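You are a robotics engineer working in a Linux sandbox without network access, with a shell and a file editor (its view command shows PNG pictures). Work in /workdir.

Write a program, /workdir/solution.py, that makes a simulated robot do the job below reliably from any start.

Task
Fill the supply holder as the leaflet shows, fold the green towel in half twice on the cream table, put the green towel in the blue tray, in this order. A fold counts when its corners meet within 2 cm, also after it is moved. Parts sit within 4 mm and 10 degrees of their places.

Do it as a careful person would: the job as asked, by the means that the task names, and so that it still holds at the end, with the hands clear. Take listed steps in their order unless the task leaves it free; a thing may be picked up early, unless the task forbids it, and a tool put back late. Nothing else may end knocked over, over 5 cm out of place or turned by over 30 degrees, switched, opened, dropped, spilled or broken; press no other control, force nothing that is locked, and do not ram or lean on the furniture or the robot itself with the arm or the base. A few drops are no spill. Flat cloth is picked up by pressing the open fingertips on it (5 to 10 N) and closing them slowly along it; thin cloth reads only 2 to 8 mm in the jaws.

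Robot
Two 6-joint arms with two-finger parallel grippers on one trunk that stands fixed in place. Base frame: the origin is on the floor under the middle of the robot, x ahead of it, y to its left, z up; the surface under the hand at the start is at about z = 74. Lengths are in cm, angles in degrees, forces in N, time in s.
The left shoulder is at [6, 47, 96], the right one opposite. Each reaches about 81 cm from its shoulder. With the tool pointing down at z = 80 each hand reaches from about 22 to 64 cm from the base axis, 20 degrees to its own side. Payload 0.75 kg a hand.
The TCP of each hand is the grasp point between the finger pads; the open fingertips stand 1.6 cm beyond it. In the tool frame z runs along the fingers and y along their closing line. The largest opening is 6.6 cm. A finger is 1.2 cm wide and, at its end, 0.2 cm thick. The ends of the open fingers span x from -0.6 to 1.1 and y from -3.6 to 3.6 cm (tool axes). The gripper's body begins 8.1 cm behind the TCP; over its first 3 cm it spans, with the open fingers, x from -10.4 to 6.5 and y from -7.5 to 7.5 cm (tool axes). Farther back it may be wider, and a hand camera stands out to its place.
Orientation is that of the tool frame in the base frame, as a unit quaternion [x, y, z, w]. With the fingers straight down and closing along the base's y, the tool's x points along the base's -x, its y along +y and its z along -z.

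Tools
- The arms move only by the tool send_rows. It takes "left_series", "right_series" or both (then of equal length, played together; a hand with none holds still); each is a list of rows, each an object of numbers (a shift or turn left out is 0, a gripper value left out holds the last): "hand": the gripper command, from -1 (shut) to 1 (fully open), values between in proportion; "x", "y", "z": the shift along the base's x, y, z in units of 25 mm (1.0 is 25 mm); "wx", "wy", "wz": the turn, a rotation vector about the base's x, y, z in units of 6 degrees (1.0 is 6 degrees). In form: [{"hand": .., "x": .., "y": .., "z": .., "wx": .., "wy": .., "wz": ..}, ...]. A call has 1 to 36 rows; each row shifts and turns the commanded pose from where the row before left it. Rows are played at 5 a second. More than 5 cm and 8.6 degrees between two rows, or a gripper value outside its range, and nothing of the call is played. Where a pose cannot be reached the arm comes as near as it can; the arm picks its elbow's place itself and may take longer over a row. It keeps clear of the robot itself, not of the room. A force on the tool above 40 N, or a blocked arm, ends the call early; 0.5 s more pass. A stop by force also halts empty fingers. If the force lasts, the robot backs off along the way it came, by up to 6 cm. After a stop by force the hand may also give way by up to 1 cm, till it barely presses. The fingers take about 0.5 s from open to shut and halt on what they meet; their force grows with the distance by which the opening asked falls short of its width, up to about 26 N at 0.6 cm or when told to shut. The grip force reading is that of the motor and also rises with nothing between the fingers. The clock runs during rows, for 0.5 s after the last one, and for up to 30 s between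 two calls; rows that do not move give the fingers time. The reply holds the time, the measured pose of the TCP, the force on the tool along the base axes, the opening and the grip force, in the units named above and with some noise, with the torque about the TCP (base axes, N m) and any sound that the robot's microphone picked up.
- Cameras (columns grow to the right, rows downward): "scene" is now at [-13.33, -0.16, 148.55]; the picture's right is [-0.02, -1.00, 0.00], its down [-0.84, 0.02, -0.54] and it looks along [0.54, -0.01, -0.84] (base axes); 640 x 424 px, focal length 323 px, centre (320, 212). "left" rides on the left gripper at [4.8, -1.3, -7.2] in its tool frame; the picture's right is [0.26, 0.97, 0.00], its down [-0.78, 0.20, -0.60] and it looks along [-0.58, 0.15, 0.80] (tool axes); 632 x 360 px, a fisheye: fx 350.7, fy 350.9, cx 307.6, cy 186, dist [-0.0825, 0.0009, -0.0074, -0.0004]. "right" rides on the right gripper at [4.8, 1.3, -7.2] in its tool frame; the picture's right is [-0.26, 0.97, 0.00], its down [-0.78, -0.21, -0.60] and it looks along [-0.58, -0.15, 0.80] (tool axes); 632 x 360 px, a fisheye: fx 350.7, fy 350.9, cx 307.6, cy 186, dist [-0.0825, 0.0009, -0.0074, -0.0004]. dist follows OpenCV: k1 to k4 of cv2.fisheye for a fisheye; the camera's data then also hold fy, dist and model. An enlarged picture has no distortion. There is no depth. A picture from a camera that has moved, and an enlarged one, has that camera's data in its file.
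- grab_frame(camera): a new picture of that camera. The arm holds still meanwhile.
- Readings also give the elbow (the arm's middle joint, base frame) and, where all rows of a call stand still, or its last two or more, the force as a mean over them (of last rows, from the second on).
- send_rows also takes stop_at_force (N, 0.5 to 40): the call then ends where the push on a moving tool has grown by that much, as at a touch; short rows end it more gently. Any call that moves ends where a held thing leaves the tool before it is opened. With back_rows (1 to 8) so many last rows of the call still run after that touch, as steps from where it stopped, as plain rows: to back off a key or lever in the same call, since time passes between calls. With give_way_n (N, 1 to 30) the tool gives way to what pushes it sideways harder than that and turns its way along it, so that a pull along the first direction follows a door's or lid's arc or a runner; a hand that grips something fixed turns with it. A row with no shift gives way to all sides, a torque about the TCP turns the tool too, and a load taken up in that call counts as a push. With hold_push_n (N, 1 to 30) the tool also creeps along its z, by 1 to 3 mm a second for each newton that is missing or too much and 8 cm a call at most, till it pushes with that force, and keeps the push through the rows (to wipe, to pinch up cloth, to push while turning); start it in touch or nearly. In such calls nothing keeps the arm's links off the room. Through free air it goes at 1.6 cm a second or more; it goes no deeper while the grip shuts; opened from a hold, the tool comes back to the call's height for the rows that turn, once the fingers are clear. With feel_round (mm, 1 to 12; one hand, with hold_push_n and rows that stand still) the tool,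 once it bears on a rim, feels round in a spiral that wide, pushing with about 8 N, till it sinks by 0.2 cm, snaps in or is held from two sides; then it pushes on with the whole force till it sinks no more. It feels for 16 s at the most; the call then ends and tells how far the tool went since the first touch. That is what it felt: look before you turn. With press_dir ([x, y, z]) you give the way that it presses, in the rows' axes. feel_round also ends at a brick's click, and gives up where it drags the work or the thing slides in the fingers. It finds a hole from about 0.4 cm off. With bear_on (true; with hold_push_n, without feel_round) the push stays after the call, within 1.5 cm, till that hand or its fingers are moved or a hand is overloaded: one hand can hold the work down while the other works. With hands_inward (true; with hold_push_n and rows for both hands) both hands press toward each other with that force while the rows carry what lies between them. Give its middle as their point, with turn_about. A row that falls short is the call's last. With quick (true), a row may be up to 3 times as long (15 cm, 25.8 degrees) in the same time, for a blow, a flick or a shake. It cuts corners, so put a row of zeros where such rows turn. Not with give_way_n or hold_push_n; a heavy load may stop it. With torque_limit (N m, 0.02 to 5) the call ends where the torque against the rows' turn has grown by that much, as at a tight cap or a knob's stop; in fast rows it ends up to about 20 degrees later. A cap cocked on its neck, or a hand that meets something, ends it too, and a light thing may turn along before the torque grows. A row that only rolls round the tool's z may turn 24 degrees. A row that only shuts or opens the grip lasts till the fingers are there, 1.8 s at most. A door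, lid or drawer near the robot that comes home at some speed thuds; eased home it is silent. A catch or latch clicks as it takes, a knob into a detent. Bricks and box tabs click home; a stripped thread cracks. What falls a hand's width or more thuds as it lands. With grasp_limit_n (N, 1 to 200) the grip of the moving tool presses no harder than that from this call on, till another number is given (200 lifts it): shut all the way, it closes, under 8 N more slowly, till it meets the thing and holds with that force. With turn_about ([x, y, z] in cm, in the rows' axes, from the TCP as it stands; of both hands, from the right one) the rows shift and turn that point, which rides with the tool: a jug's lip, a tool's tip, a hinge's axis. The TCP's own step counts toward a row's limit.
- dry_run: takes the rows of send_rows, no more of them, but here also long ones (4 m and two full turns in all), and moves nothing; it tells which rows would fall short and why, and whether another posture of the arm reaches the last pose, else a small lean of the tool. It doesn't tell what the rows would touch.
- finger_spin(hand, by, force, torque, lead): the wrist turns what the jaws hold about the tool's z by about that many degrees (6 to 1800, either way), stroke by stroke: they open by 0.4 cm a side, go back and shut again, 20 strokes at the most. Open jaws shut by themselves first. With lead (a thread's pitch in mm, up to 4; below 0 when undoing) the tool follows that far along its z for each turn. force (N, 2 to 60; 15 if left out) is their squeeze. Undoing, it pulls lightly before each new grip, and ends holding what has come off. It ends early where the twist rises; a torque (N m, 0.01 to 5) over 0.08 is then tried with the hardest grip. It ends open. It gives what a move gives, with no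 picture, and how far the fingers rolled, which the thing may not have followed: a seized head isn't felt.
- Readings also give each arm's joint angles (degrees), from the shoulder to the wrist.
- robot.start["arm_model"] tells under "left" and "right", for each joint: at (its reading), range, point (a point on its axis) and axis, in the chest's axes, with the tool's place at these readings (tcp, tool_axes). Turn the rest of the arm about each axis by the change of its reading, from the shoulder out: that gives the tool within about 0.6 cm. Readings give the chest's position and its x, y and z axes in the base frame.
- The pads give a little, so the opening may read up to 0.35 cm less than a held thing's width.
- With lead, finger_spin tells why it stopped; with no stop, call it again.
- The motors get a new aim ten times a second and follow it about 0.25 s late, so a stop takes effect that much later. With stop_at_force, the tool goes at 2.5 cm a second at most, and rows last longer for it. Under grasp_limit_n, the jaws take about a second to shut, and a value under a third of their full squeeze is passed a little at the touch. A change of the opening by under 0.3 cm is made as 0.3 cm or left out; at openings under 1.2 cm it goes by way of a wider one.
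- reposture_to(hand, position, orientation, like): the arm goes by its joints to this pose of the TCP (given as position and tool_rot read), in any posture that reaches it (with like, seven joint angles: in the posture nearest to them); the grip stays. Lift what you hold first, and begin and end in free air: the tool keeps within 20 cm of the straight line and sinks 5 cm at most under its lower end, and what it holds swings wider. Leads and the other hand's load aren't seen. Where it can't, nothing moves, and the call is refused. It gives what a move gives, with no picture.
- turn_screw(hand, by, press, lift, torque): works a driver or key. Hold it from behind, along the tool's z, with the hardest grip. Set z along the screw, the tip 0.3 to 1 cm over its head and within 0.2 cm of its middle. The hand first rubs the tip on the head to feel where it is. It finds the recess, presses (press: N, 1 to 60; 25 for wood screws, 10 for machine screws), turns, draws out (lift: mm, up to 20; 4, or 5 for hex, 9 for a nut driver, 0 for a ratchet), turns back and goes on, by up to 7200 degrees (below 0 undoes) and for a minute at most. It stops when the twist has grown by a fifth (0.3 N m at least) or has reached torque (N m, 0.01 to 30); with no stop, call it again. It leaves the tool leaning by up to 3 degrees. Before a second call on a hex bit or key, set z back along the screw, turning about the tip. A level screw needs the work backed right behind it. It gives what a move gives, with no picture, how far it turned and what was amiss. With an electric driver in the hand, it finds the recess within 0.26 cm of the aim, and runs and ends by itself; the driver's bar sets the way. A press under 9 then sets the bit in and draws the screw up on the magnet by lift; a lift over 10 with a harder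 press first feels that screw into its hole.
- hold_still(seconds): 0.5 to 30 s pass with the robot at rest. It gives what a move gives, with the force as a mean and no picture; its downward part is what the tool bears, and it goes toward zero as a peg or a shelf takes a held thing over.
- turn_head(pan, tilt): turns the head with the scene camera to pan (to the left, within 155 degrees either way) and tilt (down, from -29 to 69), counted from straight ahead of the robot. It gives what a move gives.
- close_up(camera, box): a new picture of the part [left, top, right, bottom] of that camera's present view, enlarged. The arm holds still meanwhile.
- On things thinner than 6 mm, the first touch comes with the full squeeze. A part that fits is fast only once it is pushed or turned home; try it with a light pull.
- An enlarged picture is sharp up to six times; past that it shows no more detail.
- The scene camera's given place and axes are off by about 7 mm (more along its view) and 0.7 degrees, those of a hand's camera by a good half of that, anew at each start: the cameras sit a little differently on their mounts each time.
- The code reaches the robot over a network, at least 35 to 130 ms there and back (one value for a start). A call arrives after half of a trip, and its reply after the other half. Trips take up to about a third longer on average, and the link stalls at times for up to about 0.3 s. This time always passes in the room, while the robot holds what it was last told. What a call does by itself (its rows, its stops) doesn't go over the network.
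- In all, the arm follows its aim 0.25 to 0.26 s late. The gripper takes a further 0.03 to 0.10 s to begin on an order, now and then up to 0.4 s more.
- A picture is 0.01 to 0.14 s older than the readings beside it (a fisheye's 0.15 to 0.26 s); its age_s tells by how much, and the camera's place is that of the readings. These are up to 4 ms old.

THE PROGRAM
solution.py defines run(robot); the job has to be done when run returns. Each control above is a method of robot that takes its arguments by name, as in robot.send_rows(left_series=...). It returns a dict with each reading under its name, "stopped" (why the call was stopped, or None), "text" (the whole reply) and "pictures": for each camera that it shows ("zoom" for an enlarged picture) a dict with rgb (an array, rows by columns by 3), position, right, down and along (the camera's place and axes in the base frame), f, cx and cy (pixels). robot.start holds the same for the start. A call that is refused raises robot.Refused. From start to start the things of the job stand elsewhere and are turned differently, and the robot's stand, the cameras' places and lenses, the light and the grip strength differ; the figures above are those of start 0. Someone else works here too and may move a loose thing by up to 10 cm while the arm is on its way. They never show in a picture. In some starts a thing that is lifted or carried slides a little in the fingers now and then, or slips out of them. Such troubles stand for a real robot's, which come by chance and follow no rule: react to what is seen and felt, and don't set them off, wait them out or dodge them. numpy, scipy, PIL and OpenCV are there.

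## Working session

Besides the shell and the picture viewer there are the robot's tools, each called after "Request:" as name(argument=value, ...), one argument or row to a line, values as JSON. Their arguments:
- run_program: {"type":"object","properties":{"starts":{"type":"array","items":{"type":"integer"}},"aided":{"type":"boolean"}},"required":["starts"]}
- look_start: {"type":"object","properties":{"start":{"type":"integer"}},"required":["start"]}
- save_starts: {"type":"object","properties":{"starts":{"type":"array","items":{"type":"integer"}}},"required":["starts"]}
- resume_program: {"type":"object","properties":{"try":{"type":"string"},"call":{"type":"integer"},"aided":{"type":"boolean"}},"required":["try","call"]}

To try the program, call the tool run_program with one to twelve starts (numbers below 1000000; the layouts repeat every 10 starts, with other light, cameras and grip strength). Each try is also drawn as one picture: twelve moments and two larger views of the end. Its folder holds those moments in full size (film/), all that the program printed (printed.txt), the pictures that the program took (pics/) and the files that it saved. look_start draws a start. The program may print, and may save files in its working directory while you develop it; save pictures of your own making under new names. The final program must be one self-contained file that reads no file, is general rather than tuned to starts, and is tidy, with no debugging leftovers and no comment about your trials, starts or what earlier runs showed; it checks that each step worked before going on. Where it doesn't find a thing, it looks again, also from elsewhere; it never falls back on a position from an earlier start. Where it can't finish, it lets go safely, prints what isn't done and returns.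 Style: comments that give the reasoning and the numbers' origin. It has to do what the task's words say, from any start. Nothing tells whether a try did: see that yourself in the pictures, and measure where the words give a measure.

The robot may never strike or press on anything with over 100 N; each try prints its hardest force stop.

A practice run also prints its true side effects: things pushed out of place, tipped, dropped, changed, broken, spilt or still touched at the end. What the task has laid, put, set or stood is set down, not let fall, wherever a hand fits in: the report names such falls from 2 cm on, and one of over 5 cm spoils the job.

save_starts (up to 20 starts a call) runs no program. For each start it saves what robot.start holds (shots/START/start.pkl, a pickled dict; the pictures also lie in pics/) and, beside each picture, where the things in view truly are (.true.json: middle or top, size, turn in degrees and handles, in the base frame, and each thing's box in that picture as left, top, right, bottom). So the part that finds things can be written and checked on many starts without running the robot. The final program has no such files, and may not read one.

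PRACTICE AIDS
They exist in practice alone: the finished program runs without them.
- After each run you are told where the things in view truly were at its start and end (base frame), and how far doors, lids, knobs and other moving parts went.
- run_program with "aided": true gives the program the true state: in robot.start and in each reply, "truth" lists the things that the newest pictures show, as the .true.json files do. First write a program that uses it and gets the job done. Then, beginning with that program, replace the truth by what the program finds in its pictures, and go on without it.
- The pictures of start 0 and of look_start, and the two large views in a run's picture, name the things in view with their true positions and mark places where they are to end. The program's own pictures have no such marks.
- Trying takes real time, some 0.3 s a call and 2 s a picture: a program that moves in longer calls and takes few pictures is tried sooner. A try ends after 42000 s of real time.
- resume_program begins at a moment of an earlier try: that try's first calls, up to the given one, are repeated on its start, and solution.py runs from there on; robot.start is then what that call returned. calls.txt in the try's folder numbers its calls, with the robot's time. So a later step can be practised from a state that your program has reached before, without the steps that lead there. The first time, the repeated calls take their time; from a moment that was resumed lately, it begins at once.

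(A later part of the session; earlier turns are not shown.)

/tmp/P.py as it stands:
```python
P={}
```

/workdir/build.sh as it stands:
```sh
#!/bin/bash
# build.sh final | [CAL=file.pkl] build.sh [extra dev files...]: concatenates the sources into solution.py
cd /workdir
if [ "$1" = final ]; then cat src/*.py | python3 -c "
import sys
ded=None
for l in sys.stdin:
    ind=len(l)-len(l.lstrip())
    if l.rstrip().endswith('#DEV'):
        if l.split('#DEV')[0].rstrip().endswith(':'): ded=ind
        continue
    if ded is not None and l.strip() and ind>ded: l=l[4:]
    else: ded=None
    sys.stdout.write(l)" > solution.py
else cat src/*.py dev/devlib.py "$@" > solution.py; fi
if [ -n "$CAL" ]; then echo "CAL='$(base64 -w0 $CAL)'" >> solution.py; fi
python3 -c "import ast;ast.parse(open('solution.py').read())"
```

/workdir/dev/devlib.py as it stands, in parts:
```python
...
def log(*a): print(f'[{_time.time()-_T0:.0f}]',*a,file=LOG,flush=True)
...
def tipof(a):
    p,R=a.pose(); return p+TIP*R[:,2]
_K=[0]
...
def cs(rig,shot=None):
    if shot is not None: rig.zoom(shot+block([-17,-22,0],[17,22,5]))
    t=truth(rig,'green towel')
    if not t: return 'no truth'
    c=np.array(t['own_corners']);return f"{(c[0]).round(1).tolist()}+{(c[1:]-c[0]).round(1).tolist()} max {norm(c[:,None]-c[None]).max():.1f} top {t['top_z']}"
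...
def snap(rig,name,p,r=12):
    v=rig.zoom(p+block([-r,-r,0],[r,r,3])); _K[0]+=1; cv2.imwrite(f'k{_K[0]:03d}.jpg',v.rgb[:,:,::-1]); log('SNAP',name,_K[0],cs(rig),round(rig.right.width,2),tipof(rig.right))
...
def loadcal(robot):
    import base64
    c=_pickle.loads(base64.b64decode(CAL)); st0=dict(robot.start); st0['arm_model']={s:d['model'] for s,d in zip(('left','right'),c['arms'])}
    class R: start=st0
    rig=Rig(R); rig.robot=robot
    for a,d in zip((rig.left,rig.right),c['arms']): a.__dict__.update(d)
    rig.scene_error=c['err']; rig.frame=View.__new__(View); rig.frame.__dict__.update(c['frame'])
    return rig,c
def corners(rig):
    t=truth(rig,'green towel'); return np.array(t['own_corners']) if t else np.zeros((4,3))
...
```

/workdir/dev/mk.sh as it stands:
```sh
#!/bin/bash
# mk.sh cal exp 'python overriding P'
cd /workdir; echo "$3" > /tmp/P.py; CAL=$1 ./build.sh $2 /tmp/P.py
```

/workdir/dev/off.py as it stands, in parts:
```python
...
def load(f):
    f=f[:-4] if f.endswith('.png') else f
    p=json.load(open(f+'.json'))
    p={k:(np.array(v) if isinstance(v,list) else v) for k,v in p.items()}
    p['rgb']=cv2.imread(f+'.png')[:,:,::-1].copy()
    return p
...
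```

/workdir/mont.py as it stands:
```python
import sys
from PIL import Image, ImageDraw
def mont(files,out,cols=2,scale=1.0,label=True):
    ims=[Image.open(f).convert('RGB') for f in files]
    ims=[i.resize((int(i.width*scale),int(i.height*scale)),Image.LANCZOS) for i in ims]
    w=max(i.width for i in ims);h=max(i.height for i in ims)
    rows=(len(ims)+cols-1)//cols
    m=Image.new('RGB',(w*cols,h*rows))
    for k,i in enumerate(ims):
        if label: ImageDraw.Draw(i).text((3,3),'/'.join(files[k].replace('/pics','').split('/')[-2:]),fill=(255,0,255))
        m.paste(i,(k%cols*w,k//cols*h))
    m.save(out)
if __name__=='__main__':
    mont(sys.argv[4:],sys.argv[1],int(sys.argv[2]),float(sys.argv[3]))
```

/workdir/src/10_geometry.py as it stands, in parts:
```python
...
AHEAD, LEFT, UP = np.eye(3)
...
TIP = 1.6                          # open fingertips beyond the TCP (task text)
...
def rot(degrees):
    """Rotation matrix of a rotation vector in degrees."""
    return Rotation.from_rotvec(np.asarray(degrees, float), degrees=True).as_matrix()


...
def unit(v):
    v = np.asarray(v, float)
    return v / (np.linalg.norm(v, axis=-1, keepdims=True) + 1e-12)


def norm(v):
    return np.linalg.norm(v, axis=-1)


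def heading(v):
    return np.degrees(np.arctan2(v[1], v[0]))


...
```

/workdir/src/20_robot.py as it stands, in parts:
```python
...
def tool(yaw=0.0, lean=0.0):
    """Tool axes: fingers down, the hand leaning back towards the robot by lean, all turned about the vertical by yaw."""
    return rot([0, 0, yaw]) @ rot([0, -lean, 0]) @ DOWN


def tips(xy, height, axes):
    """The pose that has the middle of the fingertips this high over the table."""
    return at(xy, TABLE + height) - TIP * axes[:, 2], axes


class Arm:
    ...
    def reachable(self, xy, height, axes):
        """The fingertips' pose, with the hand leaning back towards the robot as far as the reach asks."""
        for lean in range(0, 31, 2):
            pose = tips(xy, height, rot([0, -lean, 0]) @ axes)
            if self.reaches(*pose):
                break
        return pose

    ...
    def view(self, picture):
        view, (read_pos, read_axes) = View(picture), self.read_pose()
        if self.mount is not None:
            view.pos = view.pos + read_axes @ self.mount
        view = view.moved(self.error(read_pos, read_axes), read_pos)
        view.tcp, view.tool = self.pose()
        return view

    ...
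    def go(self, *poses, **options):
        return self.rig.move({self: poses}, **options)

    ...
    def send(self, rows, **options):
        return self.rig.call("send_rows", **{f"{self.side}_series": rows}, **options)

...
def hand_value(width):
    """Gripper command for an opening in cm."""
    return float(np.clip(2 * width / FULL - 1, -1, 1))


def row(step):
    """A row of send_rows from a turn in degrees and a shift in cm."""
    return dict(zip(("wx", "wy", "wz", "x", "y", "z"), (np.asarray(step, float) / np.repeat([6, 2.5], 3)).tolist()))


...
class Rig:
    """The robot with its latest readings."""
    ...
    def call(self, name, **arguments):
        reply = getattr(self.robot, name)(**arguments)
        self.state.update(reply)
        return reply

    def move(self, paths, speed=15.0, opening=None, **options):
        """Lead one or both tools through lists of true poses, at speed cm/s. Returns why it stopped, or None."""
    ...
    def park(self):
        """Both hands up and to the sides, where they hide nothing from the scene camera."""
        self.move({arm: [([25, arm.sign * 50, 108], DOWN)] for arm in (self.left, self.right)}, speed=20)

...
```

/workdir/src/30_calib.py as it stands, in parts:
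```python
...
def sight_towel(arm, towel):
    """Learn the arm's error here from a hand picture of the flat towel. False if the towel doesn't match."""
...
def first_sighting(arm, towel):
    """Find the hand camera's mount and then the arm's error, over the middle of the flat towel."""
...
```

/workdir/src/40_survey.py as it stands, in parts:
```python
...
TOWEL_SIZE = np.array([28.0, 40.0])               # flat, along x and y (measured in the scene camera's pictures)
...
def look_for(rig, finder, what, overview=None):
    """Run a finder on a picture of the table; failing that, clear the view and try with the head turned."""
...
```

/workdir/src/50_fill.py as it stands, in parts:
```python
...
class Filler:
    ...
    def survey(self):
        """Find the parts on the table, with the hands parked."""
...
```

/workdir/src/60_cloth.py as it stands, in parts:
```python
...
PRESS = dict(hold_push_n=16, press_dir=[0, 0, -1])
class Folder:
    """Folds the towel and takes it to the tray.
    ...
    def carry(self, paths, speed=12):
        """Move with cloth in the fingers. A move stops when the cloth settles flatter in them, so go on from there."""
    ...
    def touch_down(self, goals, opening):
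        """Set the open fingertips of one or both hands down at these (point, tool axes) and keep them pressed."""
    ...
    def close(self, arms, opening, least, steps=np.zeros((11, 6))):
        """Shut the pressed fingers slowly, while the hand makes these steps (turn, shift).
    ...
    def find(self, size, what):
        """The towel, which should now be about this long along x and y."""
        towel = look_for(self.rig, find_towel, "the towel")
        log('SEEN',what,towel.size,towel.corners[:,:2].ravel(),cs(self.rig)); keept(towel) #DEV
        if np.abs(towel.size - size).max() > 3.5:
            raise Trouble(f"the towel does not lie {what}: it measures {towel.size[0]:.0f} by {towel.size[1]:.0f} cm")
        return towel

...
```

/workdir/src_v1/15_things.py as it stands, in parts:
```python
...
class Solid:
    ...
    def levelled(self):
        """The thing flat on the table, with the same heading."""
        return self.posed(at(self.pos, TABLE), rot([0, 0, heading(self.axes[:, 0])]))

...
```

View /workdir/pics/a.png

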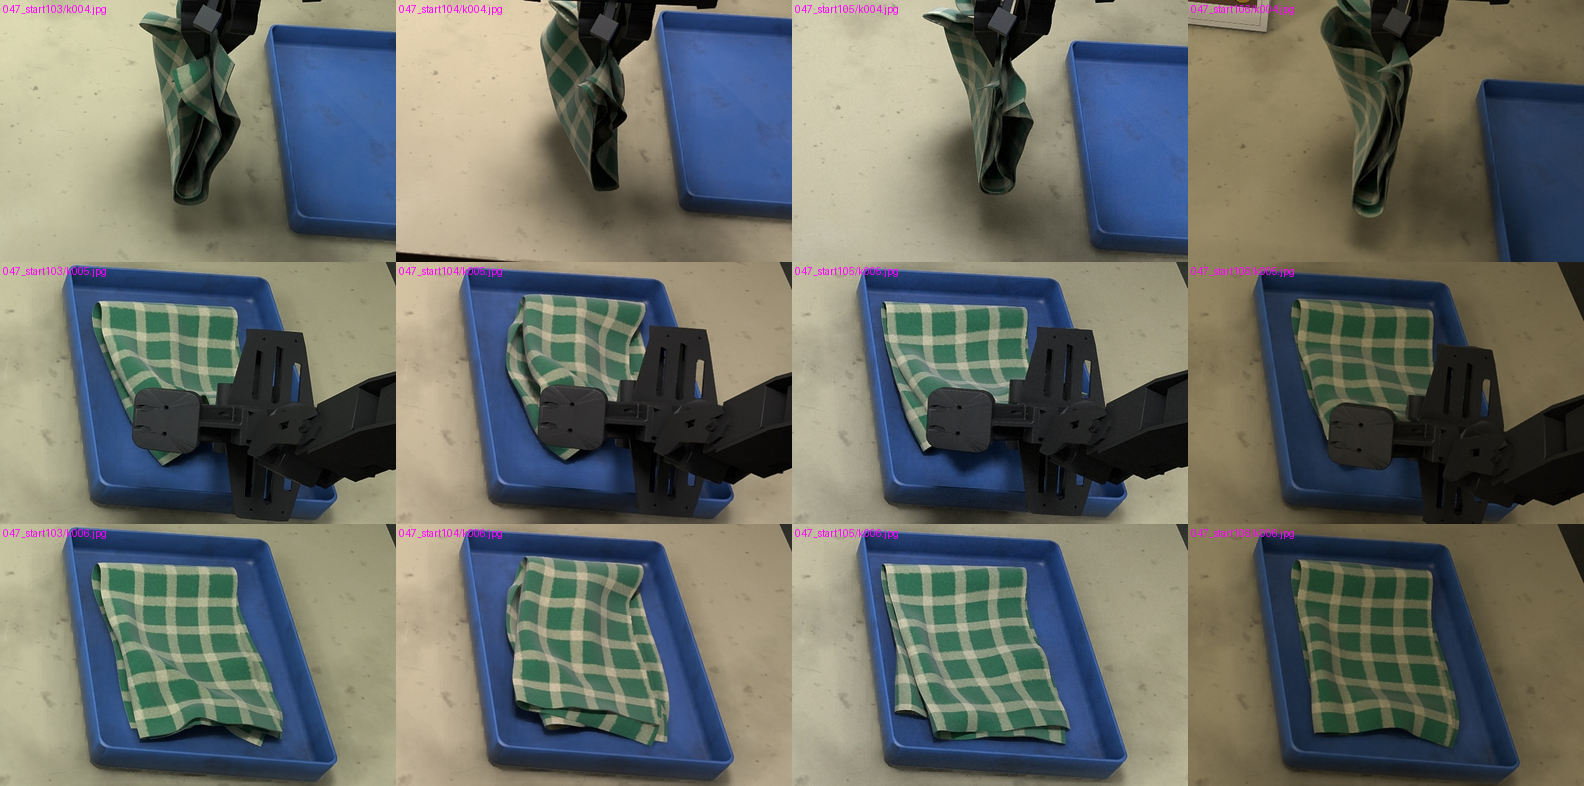

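```bash
cd /workdir; cat dev/exp26.py | cut -c1-260; for n in 041 042; do cut -c1-200 runs/${n}_start101/log.txt; done; ls runs/042_start101; python3 -c "
import pickle;s=pickle.load(open('shots/0/start.pkl','rb'));print(s['arm_model']['right']['range'])"; python3 mont.py pics/a.png 4 0.7 runs/042_start101/k*.jpg
```

```text
def run(robot):
    rig,c=loadcal(robot); F=Folder(rig,c['edge']); tray=Tray(*c['tray']); arm=rig.right
    pack=F.look((F.near-6,-26),(F.near+20,6)); log('FOLD2',cs(rig))
    ahead,left=pack.axes.T[:2]; way=tray.axes[:,0]; side=tray.axes[:,1]
    def pose(xy,z,yaw,lean=0,base=0):
        return F.reachable(arm,xy,z,rot([0,-lean,0])@tool(yaw+base))
    def leave():
        tcp,axes=arm.pose()
        arm.go((tcp-4*axes[:,2]+3*UP,axes),(tcp-6*axes[:,2]+12*UP,axes),speed=15)
        arm.go(([25,-50,105],tool(P.get('yaw',90))),speed=17); snap(rig,'END',tray.pos)
    if P['v'] in 'AB':
        fl=180*(P['v']=='B'); d=P['d']
        end=pack.edge(pack.corners[0]+d*AHEAD,LEFT); start=end-5.8*LEFT
        if fl: arm.go(([36,-22,95],tool(90)),pose(end-4*LEFT,12,180),speed=17)
        F.sweep(end,-LEFT,pose(end,0,fl)[1],6.5,P.get('layers',5),P.get('shove',0)); snap(rig,'swept',start)
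        sg=-1 if fl else 1
        lay=[(12,22,15),(11.5,17,20),(7,11.5,30),(2.5,7,35),(-2.3,P.get('z',3.5),P.get('lean',40))]
        lay=[pose(tray.pos+(x+P.get('dx',0))*way-sg*(6.8-d)*side,z,90,l) for x,z,l in lay]
        F.carry({arm:[pose(start,7,fl),pose(start-5*LEFT,22,fl)]}); snap(rig,'hang',tipof(arm)-10*UP)
        F.carry({arm:[pose((start+lay[0][0])/2,24,45+fl/2,10)]+lay[:2]}); F.carry({arm:lay[2:]}); snap(rig,'laid',tray.pos)
        arm.grip(6.0,rows=3); leave()
        if P.get('pat'):
            c0=np.array(truth(rig,'green towel')['own_corners'][0])
            for dx,dy in ((3.8,2.5),(3.8,7)):
                p=c0+dx*way+sg*dy*side
                arm.go(pose(p,8,90),pose(p,3,90),speed=17,opening=0.5); arm.go(pose(p,0.9,90),speed=5); log(tipof(arm),arm.reading('force'))
                arm.go(pose(p,6,90),speed=12); snap(rig,'pat',tray.pos)
            leave()
        return
    end=pack.edge(pack.corners[1]+6.7*ahead,-left); start=end+5.3*left
    F.sweep(end,left,pose(start,0,heading(ahead))[1],6.0,5); log('swept',cs(rig))
    if P['v']=='C':
        lay=[(-22,22,0),(-21,18.5,0),(-12,15,0),(-4,10,-5),(2,6,-10),(6.5,3.5,-12)]
        lay=[pose(tray.pos+x*way,z,-90,l) for x,z,l in lay]
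        F.carry({arm:[pose(start,7,0),pose(start,23,0),pose((start+lay[0][0])/2,23,-45)]+lay[:2]}); snap(rig,'hang',tipof(arm)-10*UP)
        F.carry({arm:lay[2:4]}); snap(rig,'wipe',tipof(arm)-8*UP-5*AHEAD)
        F.carry({arm:lay[4:]}); snap(rig,'laid',tray.pos)
        arm.grip(3.0,rows=3); arm.go(pose(tray.pos+8*way,4.5,-90,-10),speed=8); P['yaw']=-90; leave()
    if P['v']=='D':
        def lp(xy,z,l): return F.reachable(arm,xy,z,rot([l,0,0])@DOWN)
        x=(start[0]+tray.pos[0])/2
        F.carry({arm:[lp(start-2*LEFT,7,5),lp((x,-24),9,20),lp((x,tray.pos[1]-2),7,30)]}); snap(rig,'over',tipof(arm)+6*LEFT)
        F.carry({arm:[lp((x,tray.pos[1]-7),4.5,30)]}); snap(rig,'laid',tray.pos)
        arm.grip(3.0,rows=3); P['yaw']=0; leave()
[1] FOLD2 [31.3, 0.6, 74.2]+[[0.0, -0.8, 0.3], [0.4, -0.9, 0.6], [0.3, -1.4, -0.1]] max 1.4 top 76.5
[25]   level [(array([ 0.11, -0.03,  0.53]), array([-0.83, -0.59, -0.09]), [-8.9, -6.7, 20.2], [-0.58, 0.18, -0.18])]
[48]   shut [(array([ 39.67, -14.28,  74.56]), 0.87, array([ 7.49, -1.61, -0.17]))]
[48] swept [32.6, 1.0, 74.2]+[[0.0, -0.8, 0.3], [0.3, -1.1, 0.5], [0.2, -1.5, -0.1]] max 1.5 top 77.8
[101]   carried [(array([-0.59,  0.52, -0.24]), 0.32)] None
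[103] SNAP hang 1 [23.6, -25.8, 74.1]+[[1.2, -1.2, 0.6], [1.9, -0.4, 2.7], [-0.3, -0.8, 0.4]] max 3.3 top 94.7 0.32 [ 24.56 -32.03  92.26]
[121]   carried [(array([-0.18,  0.14, -0.29]), 0.32)] None
[123] SNAP wipe 2 [28.0, -25.5, 74.1]+[[1.2, -2.0, 0.0], [2.3, -0.6, 1.8], [0.0, -1.2, 0.2]] max 3.0 top 86.0 0.32 [ 41.98 -32.36  83.71]
[145]   carried [(array([-0.01,  0.06, -0.14]), 0.32)] None
[147] SNAP laid 3 [35.7, -25.1, 74.5]+[[0.8, -2.0, 0.0], [3.1, -0.6, 0.0], [0.0, -1.4, 0.3]] max 3.2 top 79.6 0.32 [ 52.65 -32.43  77.36]
[177] SNAP END 4 [35.7, -25.1, 74.5]+[[0.7, -2.0, 0.0], [3.1, -0.6, 0.0], [0.2, -1.3, 0.3]] max 3.2 top 77.7 3.02 [ 25.28 -50.22 104.37]
[1] FOLD2 [31.3, 0.6, 74.2]+[[0.0, -0.8, 0.3], [0.4, -0.9, 0.6], [0.3, -1.4, -0.1]] max 1.4 top 76.5
[28]   level [(array([0.08, 0.06, 0.54]), array([-0.72, -0.47, -0.31]), [-8.3, -6.7, 20.3], [-0.61, 0.14, -0.04])]
[53]   shut [(array([ 39.84, -14.39,  74.55]), 1.06, array([ 7.71, -1.38, -0.41]))]
[53] swept [32.3, 1.3, 74.2]+[[-0.1, -0.8, 0.3], [0.0, -1.5, 0.6], [0.1, -1.4, -0.1]] max 1.6 top 78.0
[71]   carried [(array([-1.02,  0.42, -0.71]), 0.86)] None
[72] SNAP over 1 [33.8, -17.8, 74.1]+[[0.3, -1.2, 0.3], [-0.9, -2.9, 1.9], [0.2, -1.4, 0.0]] max 3.6 top 82.4 0.86 [ 41.41 -34.1   80.27]
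[81]   carried [(array([-0.  ,  0.13, -0.06]), 0.34)] None
[82] SNAP laid 2 [34.3, -24.5, 77.4]+[[0.3, -0.3, -0.9], [-0.8, -2.0, -2.4], [0.2, 0.0, -1.6]] max 3.2 top 80.1 0.34 [ 42.45 -39.36  78.44]
[102] SNAP END 3 [34.3, -24.5, 77.3]+[[0.3, -0.3, -0.9], [-0.8, -2.1, -2.3], [0.2, 0.0, -1.5]] max 3.2 top 77.7 3.06 [ 25.2  -50.08 104.26]
calls.txt
film
film.png
k001.jpg
k002.jpg
k003.jpg
log.txt
pics
printed.txt
solution.py
[[-175.0, 175.0], [-104.0, 70.0], [0.0, 0.0], [2.0, 178.0], [-175.0, 175.0], [-105.0, 126.0], [-175.0, 175.0]]
```

View /workdir/pics/a.png

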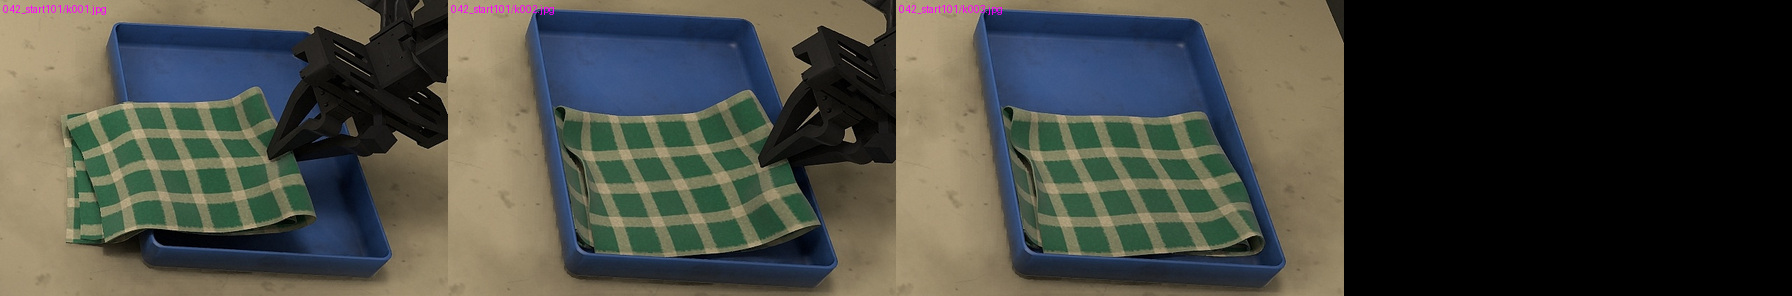

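```bash
cd /workdir; cat >> dev/devlib.py <<'E'
def shot(arm,name):
    v=arm.view(arm.rig.call("grab_frame",camera=arm.side)["pictures"][arm.side]); _K[0]+=1
    im=v.rgb[:,:,::-1].copy(); cv2.putText(im,f'{name} {arm.width:.2f}',(200,20),0,.6,(255,0,255),2); cv2.imwrite(f'k{_K[0]:03d}.jpg',im); log('SHOT',name,_K[0],arm.width,tipof(arm),cs(arm.rig))
E
cat > dev/exp33.py <<'E'
def sweep2(F,edge,inward,axes,opening,shove,gap,thick=.5):
    arm=F.rig.right; across=np.cross(inward,UP)
    tilts=np.minimum(np.degrees(np.arctan2(thick,np.linspace(opening,0,12))),8)
    point,axes=edge+inward*(opening/2-gap),rot(across*tilts[0])@axes
    arm.go(tips(point,5.5,axes),speed=17,opening=opening)
    F.touch_down({arm:(point,axes)},opening); shot(arm,'down')
    turns=np.diff(tilts)[:,None]*across
    shifts=(opening/22+shove/3*(np.arange(11)<3))[:,None]*inward
    F.close([arm],opening,0,np.hstack([turns,shifts+np.cross(np.radians(turns),UP*TIP)])); shot(arm,'shut')
def side_transfer(F,tray,P):
    rig=F.rig; arm=rig.right
    pack=F.find(TOWEL_SIZE/2,'folded twice'); ahead,left=pack.axes.T[:2]; way,side=tray.axes.T[:2]; d=P.get('d',7)
    edge=pack.edge(pack.corners[0]-d*left,-ahead); yaw=heading(ahead)-90
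    arm.go(tips(edge+3*ahead-8*left,16,tool(-45)),speed=17)
    sweep2(F,edge,ahead,tool(yaw),P.get('w',6.5),P.get('shove',0.5),P.get('gap',.7))
    start=tipof(arm)
    def pose(y,z,lean): return arm.reachable(tray.pos+(d-10.2)*way+y*side,z,rot(way*lean)@tool(heading(way)))
    lay=[pose(*p) for p in P.get('lay',[(7.5,17,10),(7,11.5,20),(3,8,30),(-1,4.5,35),(-3.8,2.5,15),(-4,1.7,3)])]
    F.carry({arm:[tips(start,6,tool(yaw)),tips(start+4*ahead,17.5,tool(yaw))]}); snap(rig,'hang',tipof(arm)-8*UP)
    F.carry({arm:[tips((start+lay[0][0])/2,18,tool(-45))]+lay[:2]}); snap(rig,'touch',tray.pos)
    F.carry({arm:lay[2:-2]}); F.carry({arm:lay[-2:]},speed=8); snap(rig,'laid',tray.pos)
    arm.send([{"hand":hand_value(w),**row(np.r_[0,0,0,side*P.get('during',1)/8])} for w in np.linspace(1.3,6,8)]+[{}]*2)
    tcp,axes=arm.pose(); arm.go((tcp+7*UP,axes),(tcp+18*UP,axes),speed=15); rig.park(); snap(rig,'END',tray.pos); log(P)
def run(robot):
    rig,c=loadcal(robot); F=Folder(rig,c['edge'])
    side_transfer(F,look_for(rig,find_tray,'tray').levelled(),P)
E
dev/mk.sh runs/059_start203/cal.pkl dev/exp33.py "P={'d':7}"
cat > dev/l1.sh <<'E'
#!/bin/bash
# l1.sh [n pics] [cols] [scale]: log and last pictures of the last run
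cd /workdir; d=$(ls -d runs/* | tail -1); echo $d; grep -vE "carried|level|new " $d/log.txt | sed 's/array(//g; s/])/]/g; s/  */ /g' | cut -c1-170; python3 mont.py pics/a.png ${2:-3} ${3:-0.65} $(ls $d/k*.jpg | tail -${1:-6})
E
chmod +x dev/l1.sh
```

```text
(no output)
```

Request:
resume_program(
  try="059_start203",
  call=223,
  aided=true,
)

```text
start 203: the program ran to its end; ended at 317 s after 24 calls; force stops 0; side effects: none; picture: runs/061_start203/film.png
truly, at the start (base frame, cm): green wire spool middle [32.6, 54.3, 75.5], turned -175.0 degrees; red wire spool middle [37.7, 35.2, 75.5], turned -91.0 degrees; black wire spool middle [39.2, 27.8, 75.5], turned 89.0 degrees; glue bottle middle [47.2, 51.1, 77.9], turned -42.0 degrees; blue fuse jar middle [44.4, 42.1, 76.1], turned -132.0 degrees; yellow grease pot middle [30.3, 42.2, 75.6], turned -99.0 degrees; green towel middle [46.2, -1.3, 74.1], its own corners [[30.3, 18.3, 74.1], [33.5, -21.7, 74.1], [61.2, -20.5, 74.1], [58.0, 19.5, 74.1]], 100% lying open; cream table top [60.0, 1.5, 74.0], turned -90.0 degrees; towel tray top [45.0, -33.0, 74.4], turned -90.0 degrees; blue tray middle [45.0, -33.0, 75.7], turned -90.0 degrees
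truly, at the end (base frame, cm): green wire spool middle [58.3, 28.7, 76.3], turned -175.0 degrees; red wire spool middle [58.3, 43.2, 76.3], turned -71.0 degrees; black wire spool middle [58.3, 36.0, 76.3], turned 88.0 degrees; glue bottle middle [52.0, 43.2, 78.7], turned -41.0 degrees; blue fuse jar middle [51.8, 36.0, 76.9], turned -132.0 degrees; yellow grease pot middle [51.9, 28.8, 76.4], turned -99.0 degrees; green towel middle [43.4, -33.3, 75.6], its own corners [[35.5, -40.6, 74.5], [36.5, -41.1, 74.5], [35.9, -40.9, 74.8], [37.8, -40.2, 74.5]], 21% lying open; cream table top [60.0, 1.5, 74.0], turned -90.0 degrees; towel tray top [45.0, -33.0, 74.4], turned -90.0 degrees; blue tray middle [45.0, -33.0, 75.7], turned -90.0 degrees
```

```bash
cd /workdir; dev/l1.sh
```

```text
runs/061_start203
[1212] SEEN folded twice [15. 20.3] [ 31.8 0.8 31.8 -20. 46.8 -18.8 45.9 0.4] [31.5, 0.8, 74.2]+[[-0.1, -1.1, 0.3], [0.5, -0.9, 0.8], [0.2, -1.4, -0.1]] max 1.4 top 76.2
[1258] SHOT down 2 6.47 [33.72 -6.21 74.34] [31.5, 0.8, 74.2]+[[-0.1, -1.1, 0.3], [0.5, -0.9, 0.8], [0.2, -1.4, -0.1]] max 1.4 top 76.2
[1298] shut [([36.53, -4.98, 74.49], 1.23, [ 6.44, -4.1 , -88.44])]
[1301] SHOT shut 3 1.23 [36.53 -4.98 74.49] [34.0, 1.3, 76.3]+[[-0.3, -1.2, -0.5], [-0.2, -1.1, 0.7], [-0.1, -2.4, -1.3]] max 2.7 top 78.6
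[1334] SNAP hang 4 [39.9, 0.7, 91.5]+[[-0.3, -1.1, 0.2], [1.7, -0.3, 2.3], [-0.1, -2.2, -1.4]] max 4.5 top 94.2 0.84 [41.72 -5.71 89.96]
[1401] SNAP touch 5 [36.0, -29.6, 87.3]+[[0.7, 0.2, 0.1], [-0.1, 0.6, 2.0], [1.9, 0.9, -1.4]] max 4.0 top 90.4 0.73 [ 41.87 -26.29 86.34]
[1456] SNAP laid 6 [36.2, -40.3, 76.8]+[[0.9, 0.0, 0.9], [-0.4, 1.3, 1.9], [1.9, 0.4, -1.6]] max 4.3 top 80.1 0.73 [ 42.26 -37.39 75.83]
[1511] SNAP END 7 [35.5, -40.6, 74.5]+[[1.0, -0.5, 0.0], [0.4, -0.3, 0.3], [2.3, 0.4, 0.0]] max 2.3 top 78.4 5.98 [ 25.13 -49.95 106.93]
[1511] {'d': 7}
```

View /workdir/pics/a.png

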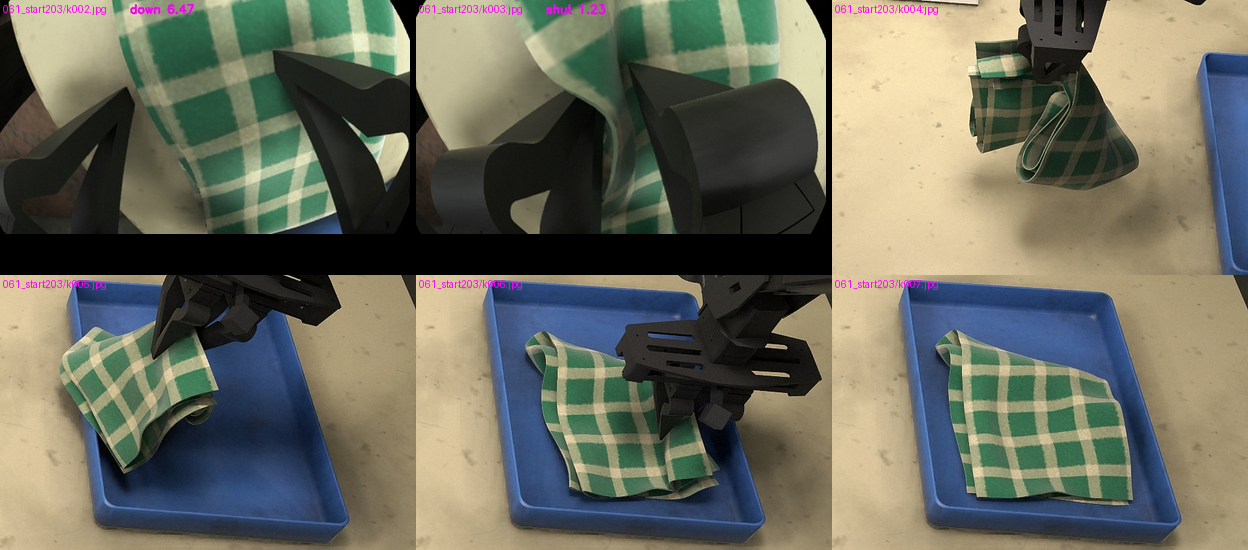

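```bash
cd /workdir
cat > dev/exp34.py <<'E'
def run(robot):
    rig=Rig(robot); filler,F=survey(rig); rng=np.random.default_rng(int(abs(sum(robot.start['left_force'])*1e3+robot.start['left_position'][0]*1e4+robot.start['pictures']['scene']['rgb'].sum())))
    towel=look_for(rig,find_towel,'towel'); first_sighting(rig.left,towel); rig.park(); first_sighting(rig.right,towel); data=[]
    for k in range(3):
        if k: rig.park(); towel=look_for(rig,find_towel,'towel')
        w=float(rng.choice(P['w'])); off=rng.uniform(*P['off'],2).round(1)
        ends=(towel.corners[0]+towel.corners[3])/2,(towel.corners[1]+towel.corners[2])/2
        along,goals=unit(ends[0]-ends[1]),{}; ahead=np.cross(along,UP)
        for arm,end,o in zip(F.arms,ends,off):
            goals[arm]=end-arm.sign*3*along+o*ahead,rot(0.5*along)@tool(heading(along)-90-arm.sign*90)
        rig.move({arm:[tips(p,14,a),tips(p,7,a)] for arm,(p,a) in goals.items()},17,w)
        for arm in F.arms: sight_towel(arm,towel)
        c0=corners(rig)
        rig.move({arm:[tips(p,5,a)] for arm,(p,a) in goals.items()},17)
        F.touch_down(goals,w); t0=[tipof(a) for a in F.arms]; cs(rig,towel.middle); c1=corners(rig)
        F.close(F.arms,w,0); t1=[tipof(a) for a in F.arms]
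        views=[a.view(rig.call('grab_frame',camera=a.side)['pictures'][a.side]) for a in F.arms]; cs(rig,towel.middle); c2=corners(rig); ws=[a.width for a in F.arms]
        rig.call('send_rows',**{f'{a.side}_series':[{'hand':hand_value(v)} for v in np.linspace(1.2,6.6,7)]+[{}] for a in F.arms},**PRESS)
        rig.move({a:[(a.pose()[0]+9*UP,a.pose()[1])] for a in F.arms},12); cs(rig,towel.middle); c3=corners(rig)
        for i,(n,f) in enumerate(((0,3),(1,2))):
            log('P',k,'LR'[i],'w',w,'off',off[i],'at',round((t0[i]-goals[F.arms[i]][0])@ahead+off[i],2),'drift',round((t1[i]-t0[i])@ahead,2),'touch',(c1-c0)[[n,f]]@ahead,'gather',(c2-c1)[[n,f]]@ahead,'width',ws[i],'left',round(27.73-norm((c3[n]-c3[f])[:2]),1))
        data.append(dict(views=[{k:v for k,v in x.__dict__.items() if k!='maps'} for x in views],c=(c0,c1,c2,c3),along=along,towel={k:v for k,v in towel.view.__dict__.items() if k!='maps'},corners=towel.corners))
        _pickle.dump(data,open('data.pkl','wb'))
E
echo "P=dict(w=[4.8,5.4,6.0],off=(-0.9,0.9))" > /tmp/P.py; ./build.sh dev/exp34.py /tmp/P.py
```

```text
(no output)
```

Request:
run_program(
  starts=[204,205,206,207,208,209,210,212],
  aided=true,
)

```text
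start 204: the program ran to its end; ended at 126 s after 95 calls; force stops 0; side effects: none; picture: runs/062_start204/film.png
truly, at the start (base frame, cm): green wire spool middle [44.1, 29.9, 75.5], turned 84.0 degrees; red wire spool middle [34.8, 27.6, 75.5], turned 148.0 degrees; black wire spool middle [34.0, 43.8, 75.5], turned 72.0 degrees; glue bottle middle [42.9, 53.7, 77.9], turned -149.0 degrees; blue fuse jar middle [55.1, 51.4, 76.1], turned 86.0 degrees; yellow grease pot middle [30.4, 36.1, 75.6], turned 148.0 degrees; green towel middle [47.6, -1.1, 74.1], its own corners [[31.8, 18.6, 74.1], [34.8, -21.4, 74.1], [62.5, -20.4, 74.1], [59.5, 19.6, 74.1]], 100% lying open; cream table top [60.0, 1.5, 74.0], turned -90.0 degrees; towel tray top [45.0, -33.0, 74.4], turned -90.0 degrees; blue tray middle [45.0, -33.0, 75.7], turned -90.0 degrees
truly, at the end (base frame, cm): green wire spool middle [44.1, 29.9, 75.5], turned 84.0 degrees; red wire spool middle [34.8, 27.6, 75.5], turned 148.0 degrees; black wire spool middle [34.0, 43.8, 75.5], turned 72.0 degrees; glue bottle middle [42.9, 53.7, 77.9], turned -149.0 degrees; blue fuse jar middle [55.1, 51.4, 76.1], turned 86.0 degrees; yellow grease pot middle [30.4, 36.1, 75.6], turned 148.0 degrees; green towel middle [45.8, -1.2, 74.2], its own corners [[29.6, 17.2, 74.1], [34.3, -21.0, 74.1], [60.2, -20.1, 74.1], [56.6, 19.7, 74.1]], 98% lying open; cream table top [60.0, 1.5, 74.0], turned -90.0 degrees; towel tray top [45.0, -33.0, 74.4], turned -90.0 degrees; blue tray middle [45.0, -33.0, 75.7], turned -90.0 degrees; leaflet middle [78.1, 20.8, 87.3], turned -93.0 degrees

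start 205: the program ran to its end; ended at 119 s after 95 calls; force stops 0; side effects: none; picture: runs/062_start205/film.png
truly, at the start (base frame, cm): green wire spool middle [48.8, 53.8, 75.5], turned -96.0 degrees; red wire spool middle [43.6, 30.4, 75.5], turned 112.0 degrees; black wire spool middle [36.6, 29.2, 75.5], turned -179.0 degrees; glue bottle middle [39.0, 47.2, 77.9], turned -130.0 degrees; blue fuse jar middle [27.7, 30.0, 76.1], turned -71.0 degrees; yellow grease pot middle [38.2, 39.0, 75.6], turned 31.0 degrees; green towel middle [50.7, 0.0, 74.1], its own corners [[35.8, 20.4, 74.1], [37.0, -19.7, 74.1], [64.7, -19.9, 74.1], [63.5, 20.2, 74.1]], 100% lying open; cream table top [60.0, 1.5, 74.0], turned -90.0 degrees; towel tray top [45.0, -33.0, 74.4], turned -90.0 degrees; blue tray middle [45.0, -33.0, 75.7], turned -90.0 degrees
truly, at the end (base frame, cm): green wire spool middle [48.8, 53.8, 75.5], turned -96.0 degrees; red wire spool middle [43.6, 30.4, 75.5], turned 112.0 degrees; black wire spool middle [36.6, 29.2, 75.5], turned -179.0 degrees; glue bottle middle [39.0, 47.2, 77.9], turned -130.0 degrees; blue fuse jar middle [27.7, 30.0, 76.1], turned -71.0 degrees; yellow grease pot middle [38.2, 39.0, 75.6], turned 31.0 degrees; green towel middle [49.4, -0.2, 74.1], its own corners [[33.4, 18.5, 74.1], [37.2, -19.8, 74.1], [64.0, -19.1, 74.1], [60.3, 20.7, 74.1]], 99% lying open; cream table top [60.0, 1.5, 74.0], turned -90.0 degrees; towel tray top [45.0, -33.0, 74.4], turned -90.0 degrees; blue tray middle [45.0, -33.0, 75.7], turned -90.0 degrees; leaflet middle [80.8, 35.4, 87.3], turned -95.0 degrees

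start 206: the program ran to its end; ended at 121 s after 102 calls; force stops 0; side effects: none; picture: runs/062_start206/film.png
truly, at the start (base frame, cm): green wire spool middle [37.6, 50.0, 75.5], turned 9.0 degrees; red wire spool middle [33.7, 41.1, 75.5], turned 110.0 degrees; black wire spool middle [39.0, 30.3, 75.5], turned -22.0 degrees; glue bottle middle [30.3, 33.9, 77.9], turned 122.0 degrees; blue fuse jar middle [26.6, 51.7, 76.1], turned -160.0 degrees; yellow grease pot middle [26.2, 41.6, 75.6], turned 119.0 degrees; green towel middle [43.9, 1.6, 74.1], its own corners [[30.1, 22.7, 74.1], [29.3, -17.4, 74.1], [57.0, -19.0, 74.1], [57.8, 21.1, 74.1]], 100% lying open; cream table top [55.0, 1.5, 74.0], turned -90.0 degrees; towel tray top [40.0, -33.0, 74.4], turned -90.0 degrees; blue tray middle [40.0, -33.0, 75.7], turned -90.0 degrees
truly, at the end (base frame, cm): green wire spool middle [37.6, 50.0, 75.5], turned 9.0 degrees; red wire spool middle [33.7, 41.1, 75.5], turned 110.0 degrees; black wire spool middle [39.0, 30.3, 75.5], turned -22.0 degrees; glue bottle middle [30.3, 33.9, 77.9], turned 122.0 degrees; blue fuse jar middle [26.6, 51.7, 76.1], turned -160.0 degrees; yellow grease pot middle [26.2, 41.6, 75.6], turned 119.0 degrees; green towel middle [44.6, 2.5, 74.3], its own corners [[34.8, 24.3, 74.1], [29.3, -14.5, 74.1], [55.4, -18.5, 74.1], [57.8, 21.0, 74.1]], 92% lying open; cream table top [55.0, 1.5, 74.0], turned -90.0 degrees; towel tray top [40.0, -33.0, 74.4], turned -90.0 degrees; blue tray middle [40.0, -33.0, 75.7], turned -90.0 degrees; leaflet middle [71.9, 22.1, 87.3], turned -93.0 degrees

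start 207: the program ran to its end; ended at 119 s after 95 calls; force stops 0; side effects: none; picture: runs/062_start207/film.png
truly, at the start (base frame, cm): green wire spool middle [46.6, 47.5, 75.5], turned 171.0 degrees; red wire spool middle [42.5, 29.1, 75.5], turned -100.0 degrees; black wire spool middle [51.5, 30.7, 75.5], turned -166.0 degrees; glue bottle middle [49.1, 37.0, 77.9], turned -175.0 degrees; blue fuse jar middle [42.7, 37.4, 76.1], turned 32.0 degrees; yellow grease pot middle [62.8, 51.9, 75.6], turned 32.0 degrees; green towel middle [52.9, -1.1, 74.1], its own corners [[37.2, 18.7, 74.1], [40.0, -21.3, 74.1], [67.7, -20.4, 74.1], [64.9, 19.6, 74.1]], 100% lying open; cream table top [70.0, 1.5, 74.0], turned -90.0 degrees; towel tray top [55.0, -33.0, 74.4], turned -90.0 degrees; blue tray middle [55.0, -33.0, 75.7], turned -90.0 degrees
truly, at the end (base frame, cm): green wire spool middle [46.6, 47.5, 75.5], turned 171.0 degrees; red wire spool middle [42.5, 29.1, 75.5], turned -100.0 degrees; black wire spool middle [51.5, 30.7, 75.5], turned -166.0 degrees; glue bottle middle [49.1, 37.0, 77.9], turned -175.0 degrees; blue fuse jar middle [42.7, 37.4, 76.1], turned 32.0 degrees; yellow grease pot middle [62.8, 51.9, 75.6], turned 32.0 degrees; green towel middle [52.1, -1.2, 74.2], its own corners [[35.3, 16.7, 74.1], [41.9, -21.5, 74.1], [66.6, -19.7, 74.1], [62.0, 20.0, 74.1]], 96% lying open; cream table top [70.0, 1.5, 74.0], turned -90.0 degrees; towel tray top [55.0, -33.0, 74.4], turned -90.0 degrees; blue tray middle [55.0, -33.0, 75.7], turned -90.0 degrees; leaflet middle [87.5, 19.9, 87.3], turned -101.0 degrees

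start 208: the program ran to its end; ended at 130 s after 95 calls; force stops 0; side effects: none; picture: runs/062_start208/film.png
truly, at the start (base frame, cm): green wire spool middle [39.6, 51.2, 75.5], turned 84.0 degrees; red wire spool middle [38.2, 42.1, 75.5], turned 133.0 degrees; black wire spool middle [41.4, 32.9, 75.5], turned 86.0 degrees; glue bottle middle [31.3, 30.3, 77.9], turned 83.0 degrees; blue fuse jar middle [29.2, 47.0, 76.1], turned -40.0 degrees; yellow grease pot middle [50.5, 53.5, 75.6], turned 106.0 degrees; green towel middle [48.8, 1.0, 74.1], its own corners [[30.9, 18.9, 74.1], [38.4, -20.6, 74.1], [65.8, -16.5, 74.1], [58.3, 22.9, 74.1]], 100% lying open; cream table top [60.0, 1.5, 74.0], turned -90.0 degrees; towel tray top [45.0, -33.0, 74.4], turned -90.0 degrees; blue tray middle [45.0, -33.0, 75.7], turned -90.0 degrees; leaflet middle [74.4, 31.2, 87.3], turned -90.0 degrees
truly, at the end (base frame, cm): green wire spool middle [39.6, 51.2, 75.5], turned 84.0 degrees; red wire spool middle [38.2, 42.1, 75.5], turned 133.0 degrees; black wire spool middle [41.4, 32.9, 75.5], turned 86.0 degrees; glue bottle middle [31.3, 30.3, 77.9], turned 83.0 degrees; blue fuse jar middle [29.2, 47.0, 76.1], turned -40.0 degrees; yellow grease pot middle [50.5, 53.5, 75.6], turned 106.0 degrees; green towel middle [50.4, 0.3, 74.3], its own corners [[34.4, 17.5, 74.1], [43.3, -20.5, 74.1], [64.5, -16.9, 74.1], [57.9, 21.7, 74.1]], 85% lying open; cream table top [60.0, 1.5, 74.0], turned -90.0 degrees; towel tray top [45.0, -33.0, 74.4], turned -90.0 degrees; blue tray middle [45.0, -33.0, 75.7], turned -90.0 degrees; leaflet middle [74.4, 31.2, 87.3], turned -90.0 degrees

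start 209: the program ran to its end; ended at 123 s after 95 calls; force stops 0; side effects: none; picture: runs/062_start209/film.png
truly, at the start (base frame, cm): green wire spool middle [34.6, 45.2, 75.5], turned -155.0 degrees; red wire spool middle [45.6, 41.2, 75.5], turned 103.0 degrees; black wire spool middle [43.0, 30.3, 75.5], turned 171.0 degrees; glue bottle middle [30.0, 38.4, 77.9], turned 22.0 degrees; blue fuse jar middle [39.7, 55.8, 76.1], turned 141.0 degrees; yellow grease pot middle [34.4, 28.7, 75.6], turned -28.0 degrees; green towel middle [44.9, -0.4, 74.1], its own corners [[27.9, 18.3, 74.1], [33.4, -21.4, 74.1], [60.9, -18.7, 74.1], [55.5, 21.0, 74.1]], 100% lying open; cream table top [60.0, 1.5, 74.0], turned -90.0 degrees; towel tray top [45.0, -33.0, 74.4], turned -90.0 degrees
truly, at the end (base frame, cm): green wire spool middle [34.6, 45.2, 75.5], turned -155.0 degrees; red wire spool middle [45.6, 41.2, 75.5], turned 103.0 degrees; black wire spool middle [43.0, 30.3, 75.5], turned 171.0 degrees; glue bottle middle [30.0, 38.4, 77.9], turned 22.0 degrees; blue fuse jar middle [39.7, 55.8, 76.1], turned 141.0 degrees; yellow grease pot middle [34.4, 28.7, 75.6], turned -28.0 degrees; green towel middle [45.5, -0.5, 74.3], its own corners [[30.6, 18.5, 74.1], [35.8, -20.8, 74.1], [59.9, -18.8, 74.1], [54.0, 20.5, 74.1]], 92% lying open; cream table top [60.0, 1.5, 74.0], turned -90.0 degrees; towel tray top [45.0, -33.0, 74.4], turned -90.0 degrees; blue tray middle [45.0, -33.0, 75.7], turned -90.0 degrees; leaflet middle [80.1, 25.4, 87.3], turned -93.0 degrees

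start 210: the program ran to its end; ended at 141 s after 116 calls; force stops 0; side effects: none; picture: runs/062_start210/film.png
truly, at the start (base frame, cm): green wire spool middle [43.4, 43.1, 75.5], turned -92.0 degrees; red wire spool middle [40.3, 54.5, 75.5], turned -176.0 degrees; black wire spool middle [36.3, 27.5, 75.5], turned -26.0 degrees; glue bottle middle [49.8, 50.3, 77.9], turned -51.0 degrees; blue fuse jar middle [36.3, 34.7, 76.1], turned -118.0 degrees; yellow grease pot middle [34.6, 42.6, 75.6], turned 12.0 degrees; green towel middle [42.1, 2.2, 74.1], its own corners [[26.1, 21.8, 74.1], [29.5, -18.2, 74.1], [57.2, -16.9, 74.1], [53.8, 23.0, 74.1]], 100% lying open; cream table top [60.0, 1.5, 74.0], turned -90.0 degrees; towel tray top [45.0, -33.0, 74.4], turned -90.0 degrees; blue tray middle [45.0, -33.0, 75.7], turned -90.0 degrees
truly, at the end (base frame, cm): green wire spool middle [43.4, 43.1, 75.5], turned -92.0 degrees; red wire spool middle [40.3, 54.5, 75.5], turned -176.0 degrees; black wire spool middle [36.3, 27.5, 75.5], turned -26.0 degrees; glue bottle middle [49.8, 50.3, 77.9], turned -51.0 degrees; blue fuse jar middle [36.3, 34.7, 76.1], turned -118.0 degrees; yellow grease pot middle [34.6, 42.6, 75.6], turned 12.0 degrees; green towel middle [41.5, 2.0, 74.2], its own corners [[31.0, 23.4, 74.1], [26.9, -16.1, 74.1], [53.9, -18.6, 74.1], [53.7, 21.4, 74.1]], 96% lying open; cream table top [60.0, 1.5, 74.0], turned -90.0 degrees; towel tray top [45.0, -33.0, 74.4], turned -90.0 degrees; blue tray middle [45.0, -33.0, 75.7], turned -90.0 degrees; leaflet middle [75.4, 29.7, 87.3], turned -102.0 degrees

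start 212: the program ran to its end; ended at 132 s after 95 calls; force stops 0; side effects: none; picture: runs/062_start212/film.png
truly, at the start (base frame, cm): green wire spool middle [55.9, 51.4, 75.5], turned 69.0 degrees; red wire spool middle [49.5, 28.3, 75.5], turned -66.0 degrees; black wire spool middle [38.4, 42.5, 75.5], turned -151.0 degrees; glue bottle middle [38.4, 33.8, 77.9], turned 65.0 degrees; blue fuse jar middle [33.7, 53.8, 76.1], turned 80.0 degrees; yellow grease pot middle [43.2, 53.1, 75.6], turned -28.0 degrees; green towel middle [51.9, 0.5, 74.1], its own corners [[34.6, 18.9, 74.1], [40.8, -20.8, 74.1], [68.3, -17.5, 74.1], [62.1, 22.1, 74.1]], 100% lying open; cream table top [65.0, 1.5, 74.0], turned -90.0 degrees
truly, at the end (base frame, cm): green wire spool middle [55.9, 51.4, 75.5], turned 69.0 degrees; red wire spool middle [49.5, 28.3, 75.5], turned -66.0 degrees; black wire spool middle [38.4, 42.5, 75.5], turned -151.0 degrees; glue bottle middle [38.4, 33.8, 77.9], turned 65.0 degrees; blue fuse jar middle [33.7, 53.8, 76.1], turned 80.0 degrees; yellow grease pot middle [43.2, 53.1, 75.6], turned -28.0 degrees; green towel middle [50.1, 0.2, 74.1], its own corners [[35.7, 19.8, 74.1], [37.1, -19.2, 74.1], [64.1, -19.2, 74.1], [60.9, 20.6, 74.1]], 97% lying open; cream table top [65.0, 1.5, 74.0], turned -90.0 degrees; towel tray top [50.0, -33.0, 74.4], turned -90.0 degrees; blue tray middle [50.0, -33.0, 75.7], turned -90.0 degrees; leaflet middle [80.6, 33.0, 87.3], turned -103.0 degrees
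```

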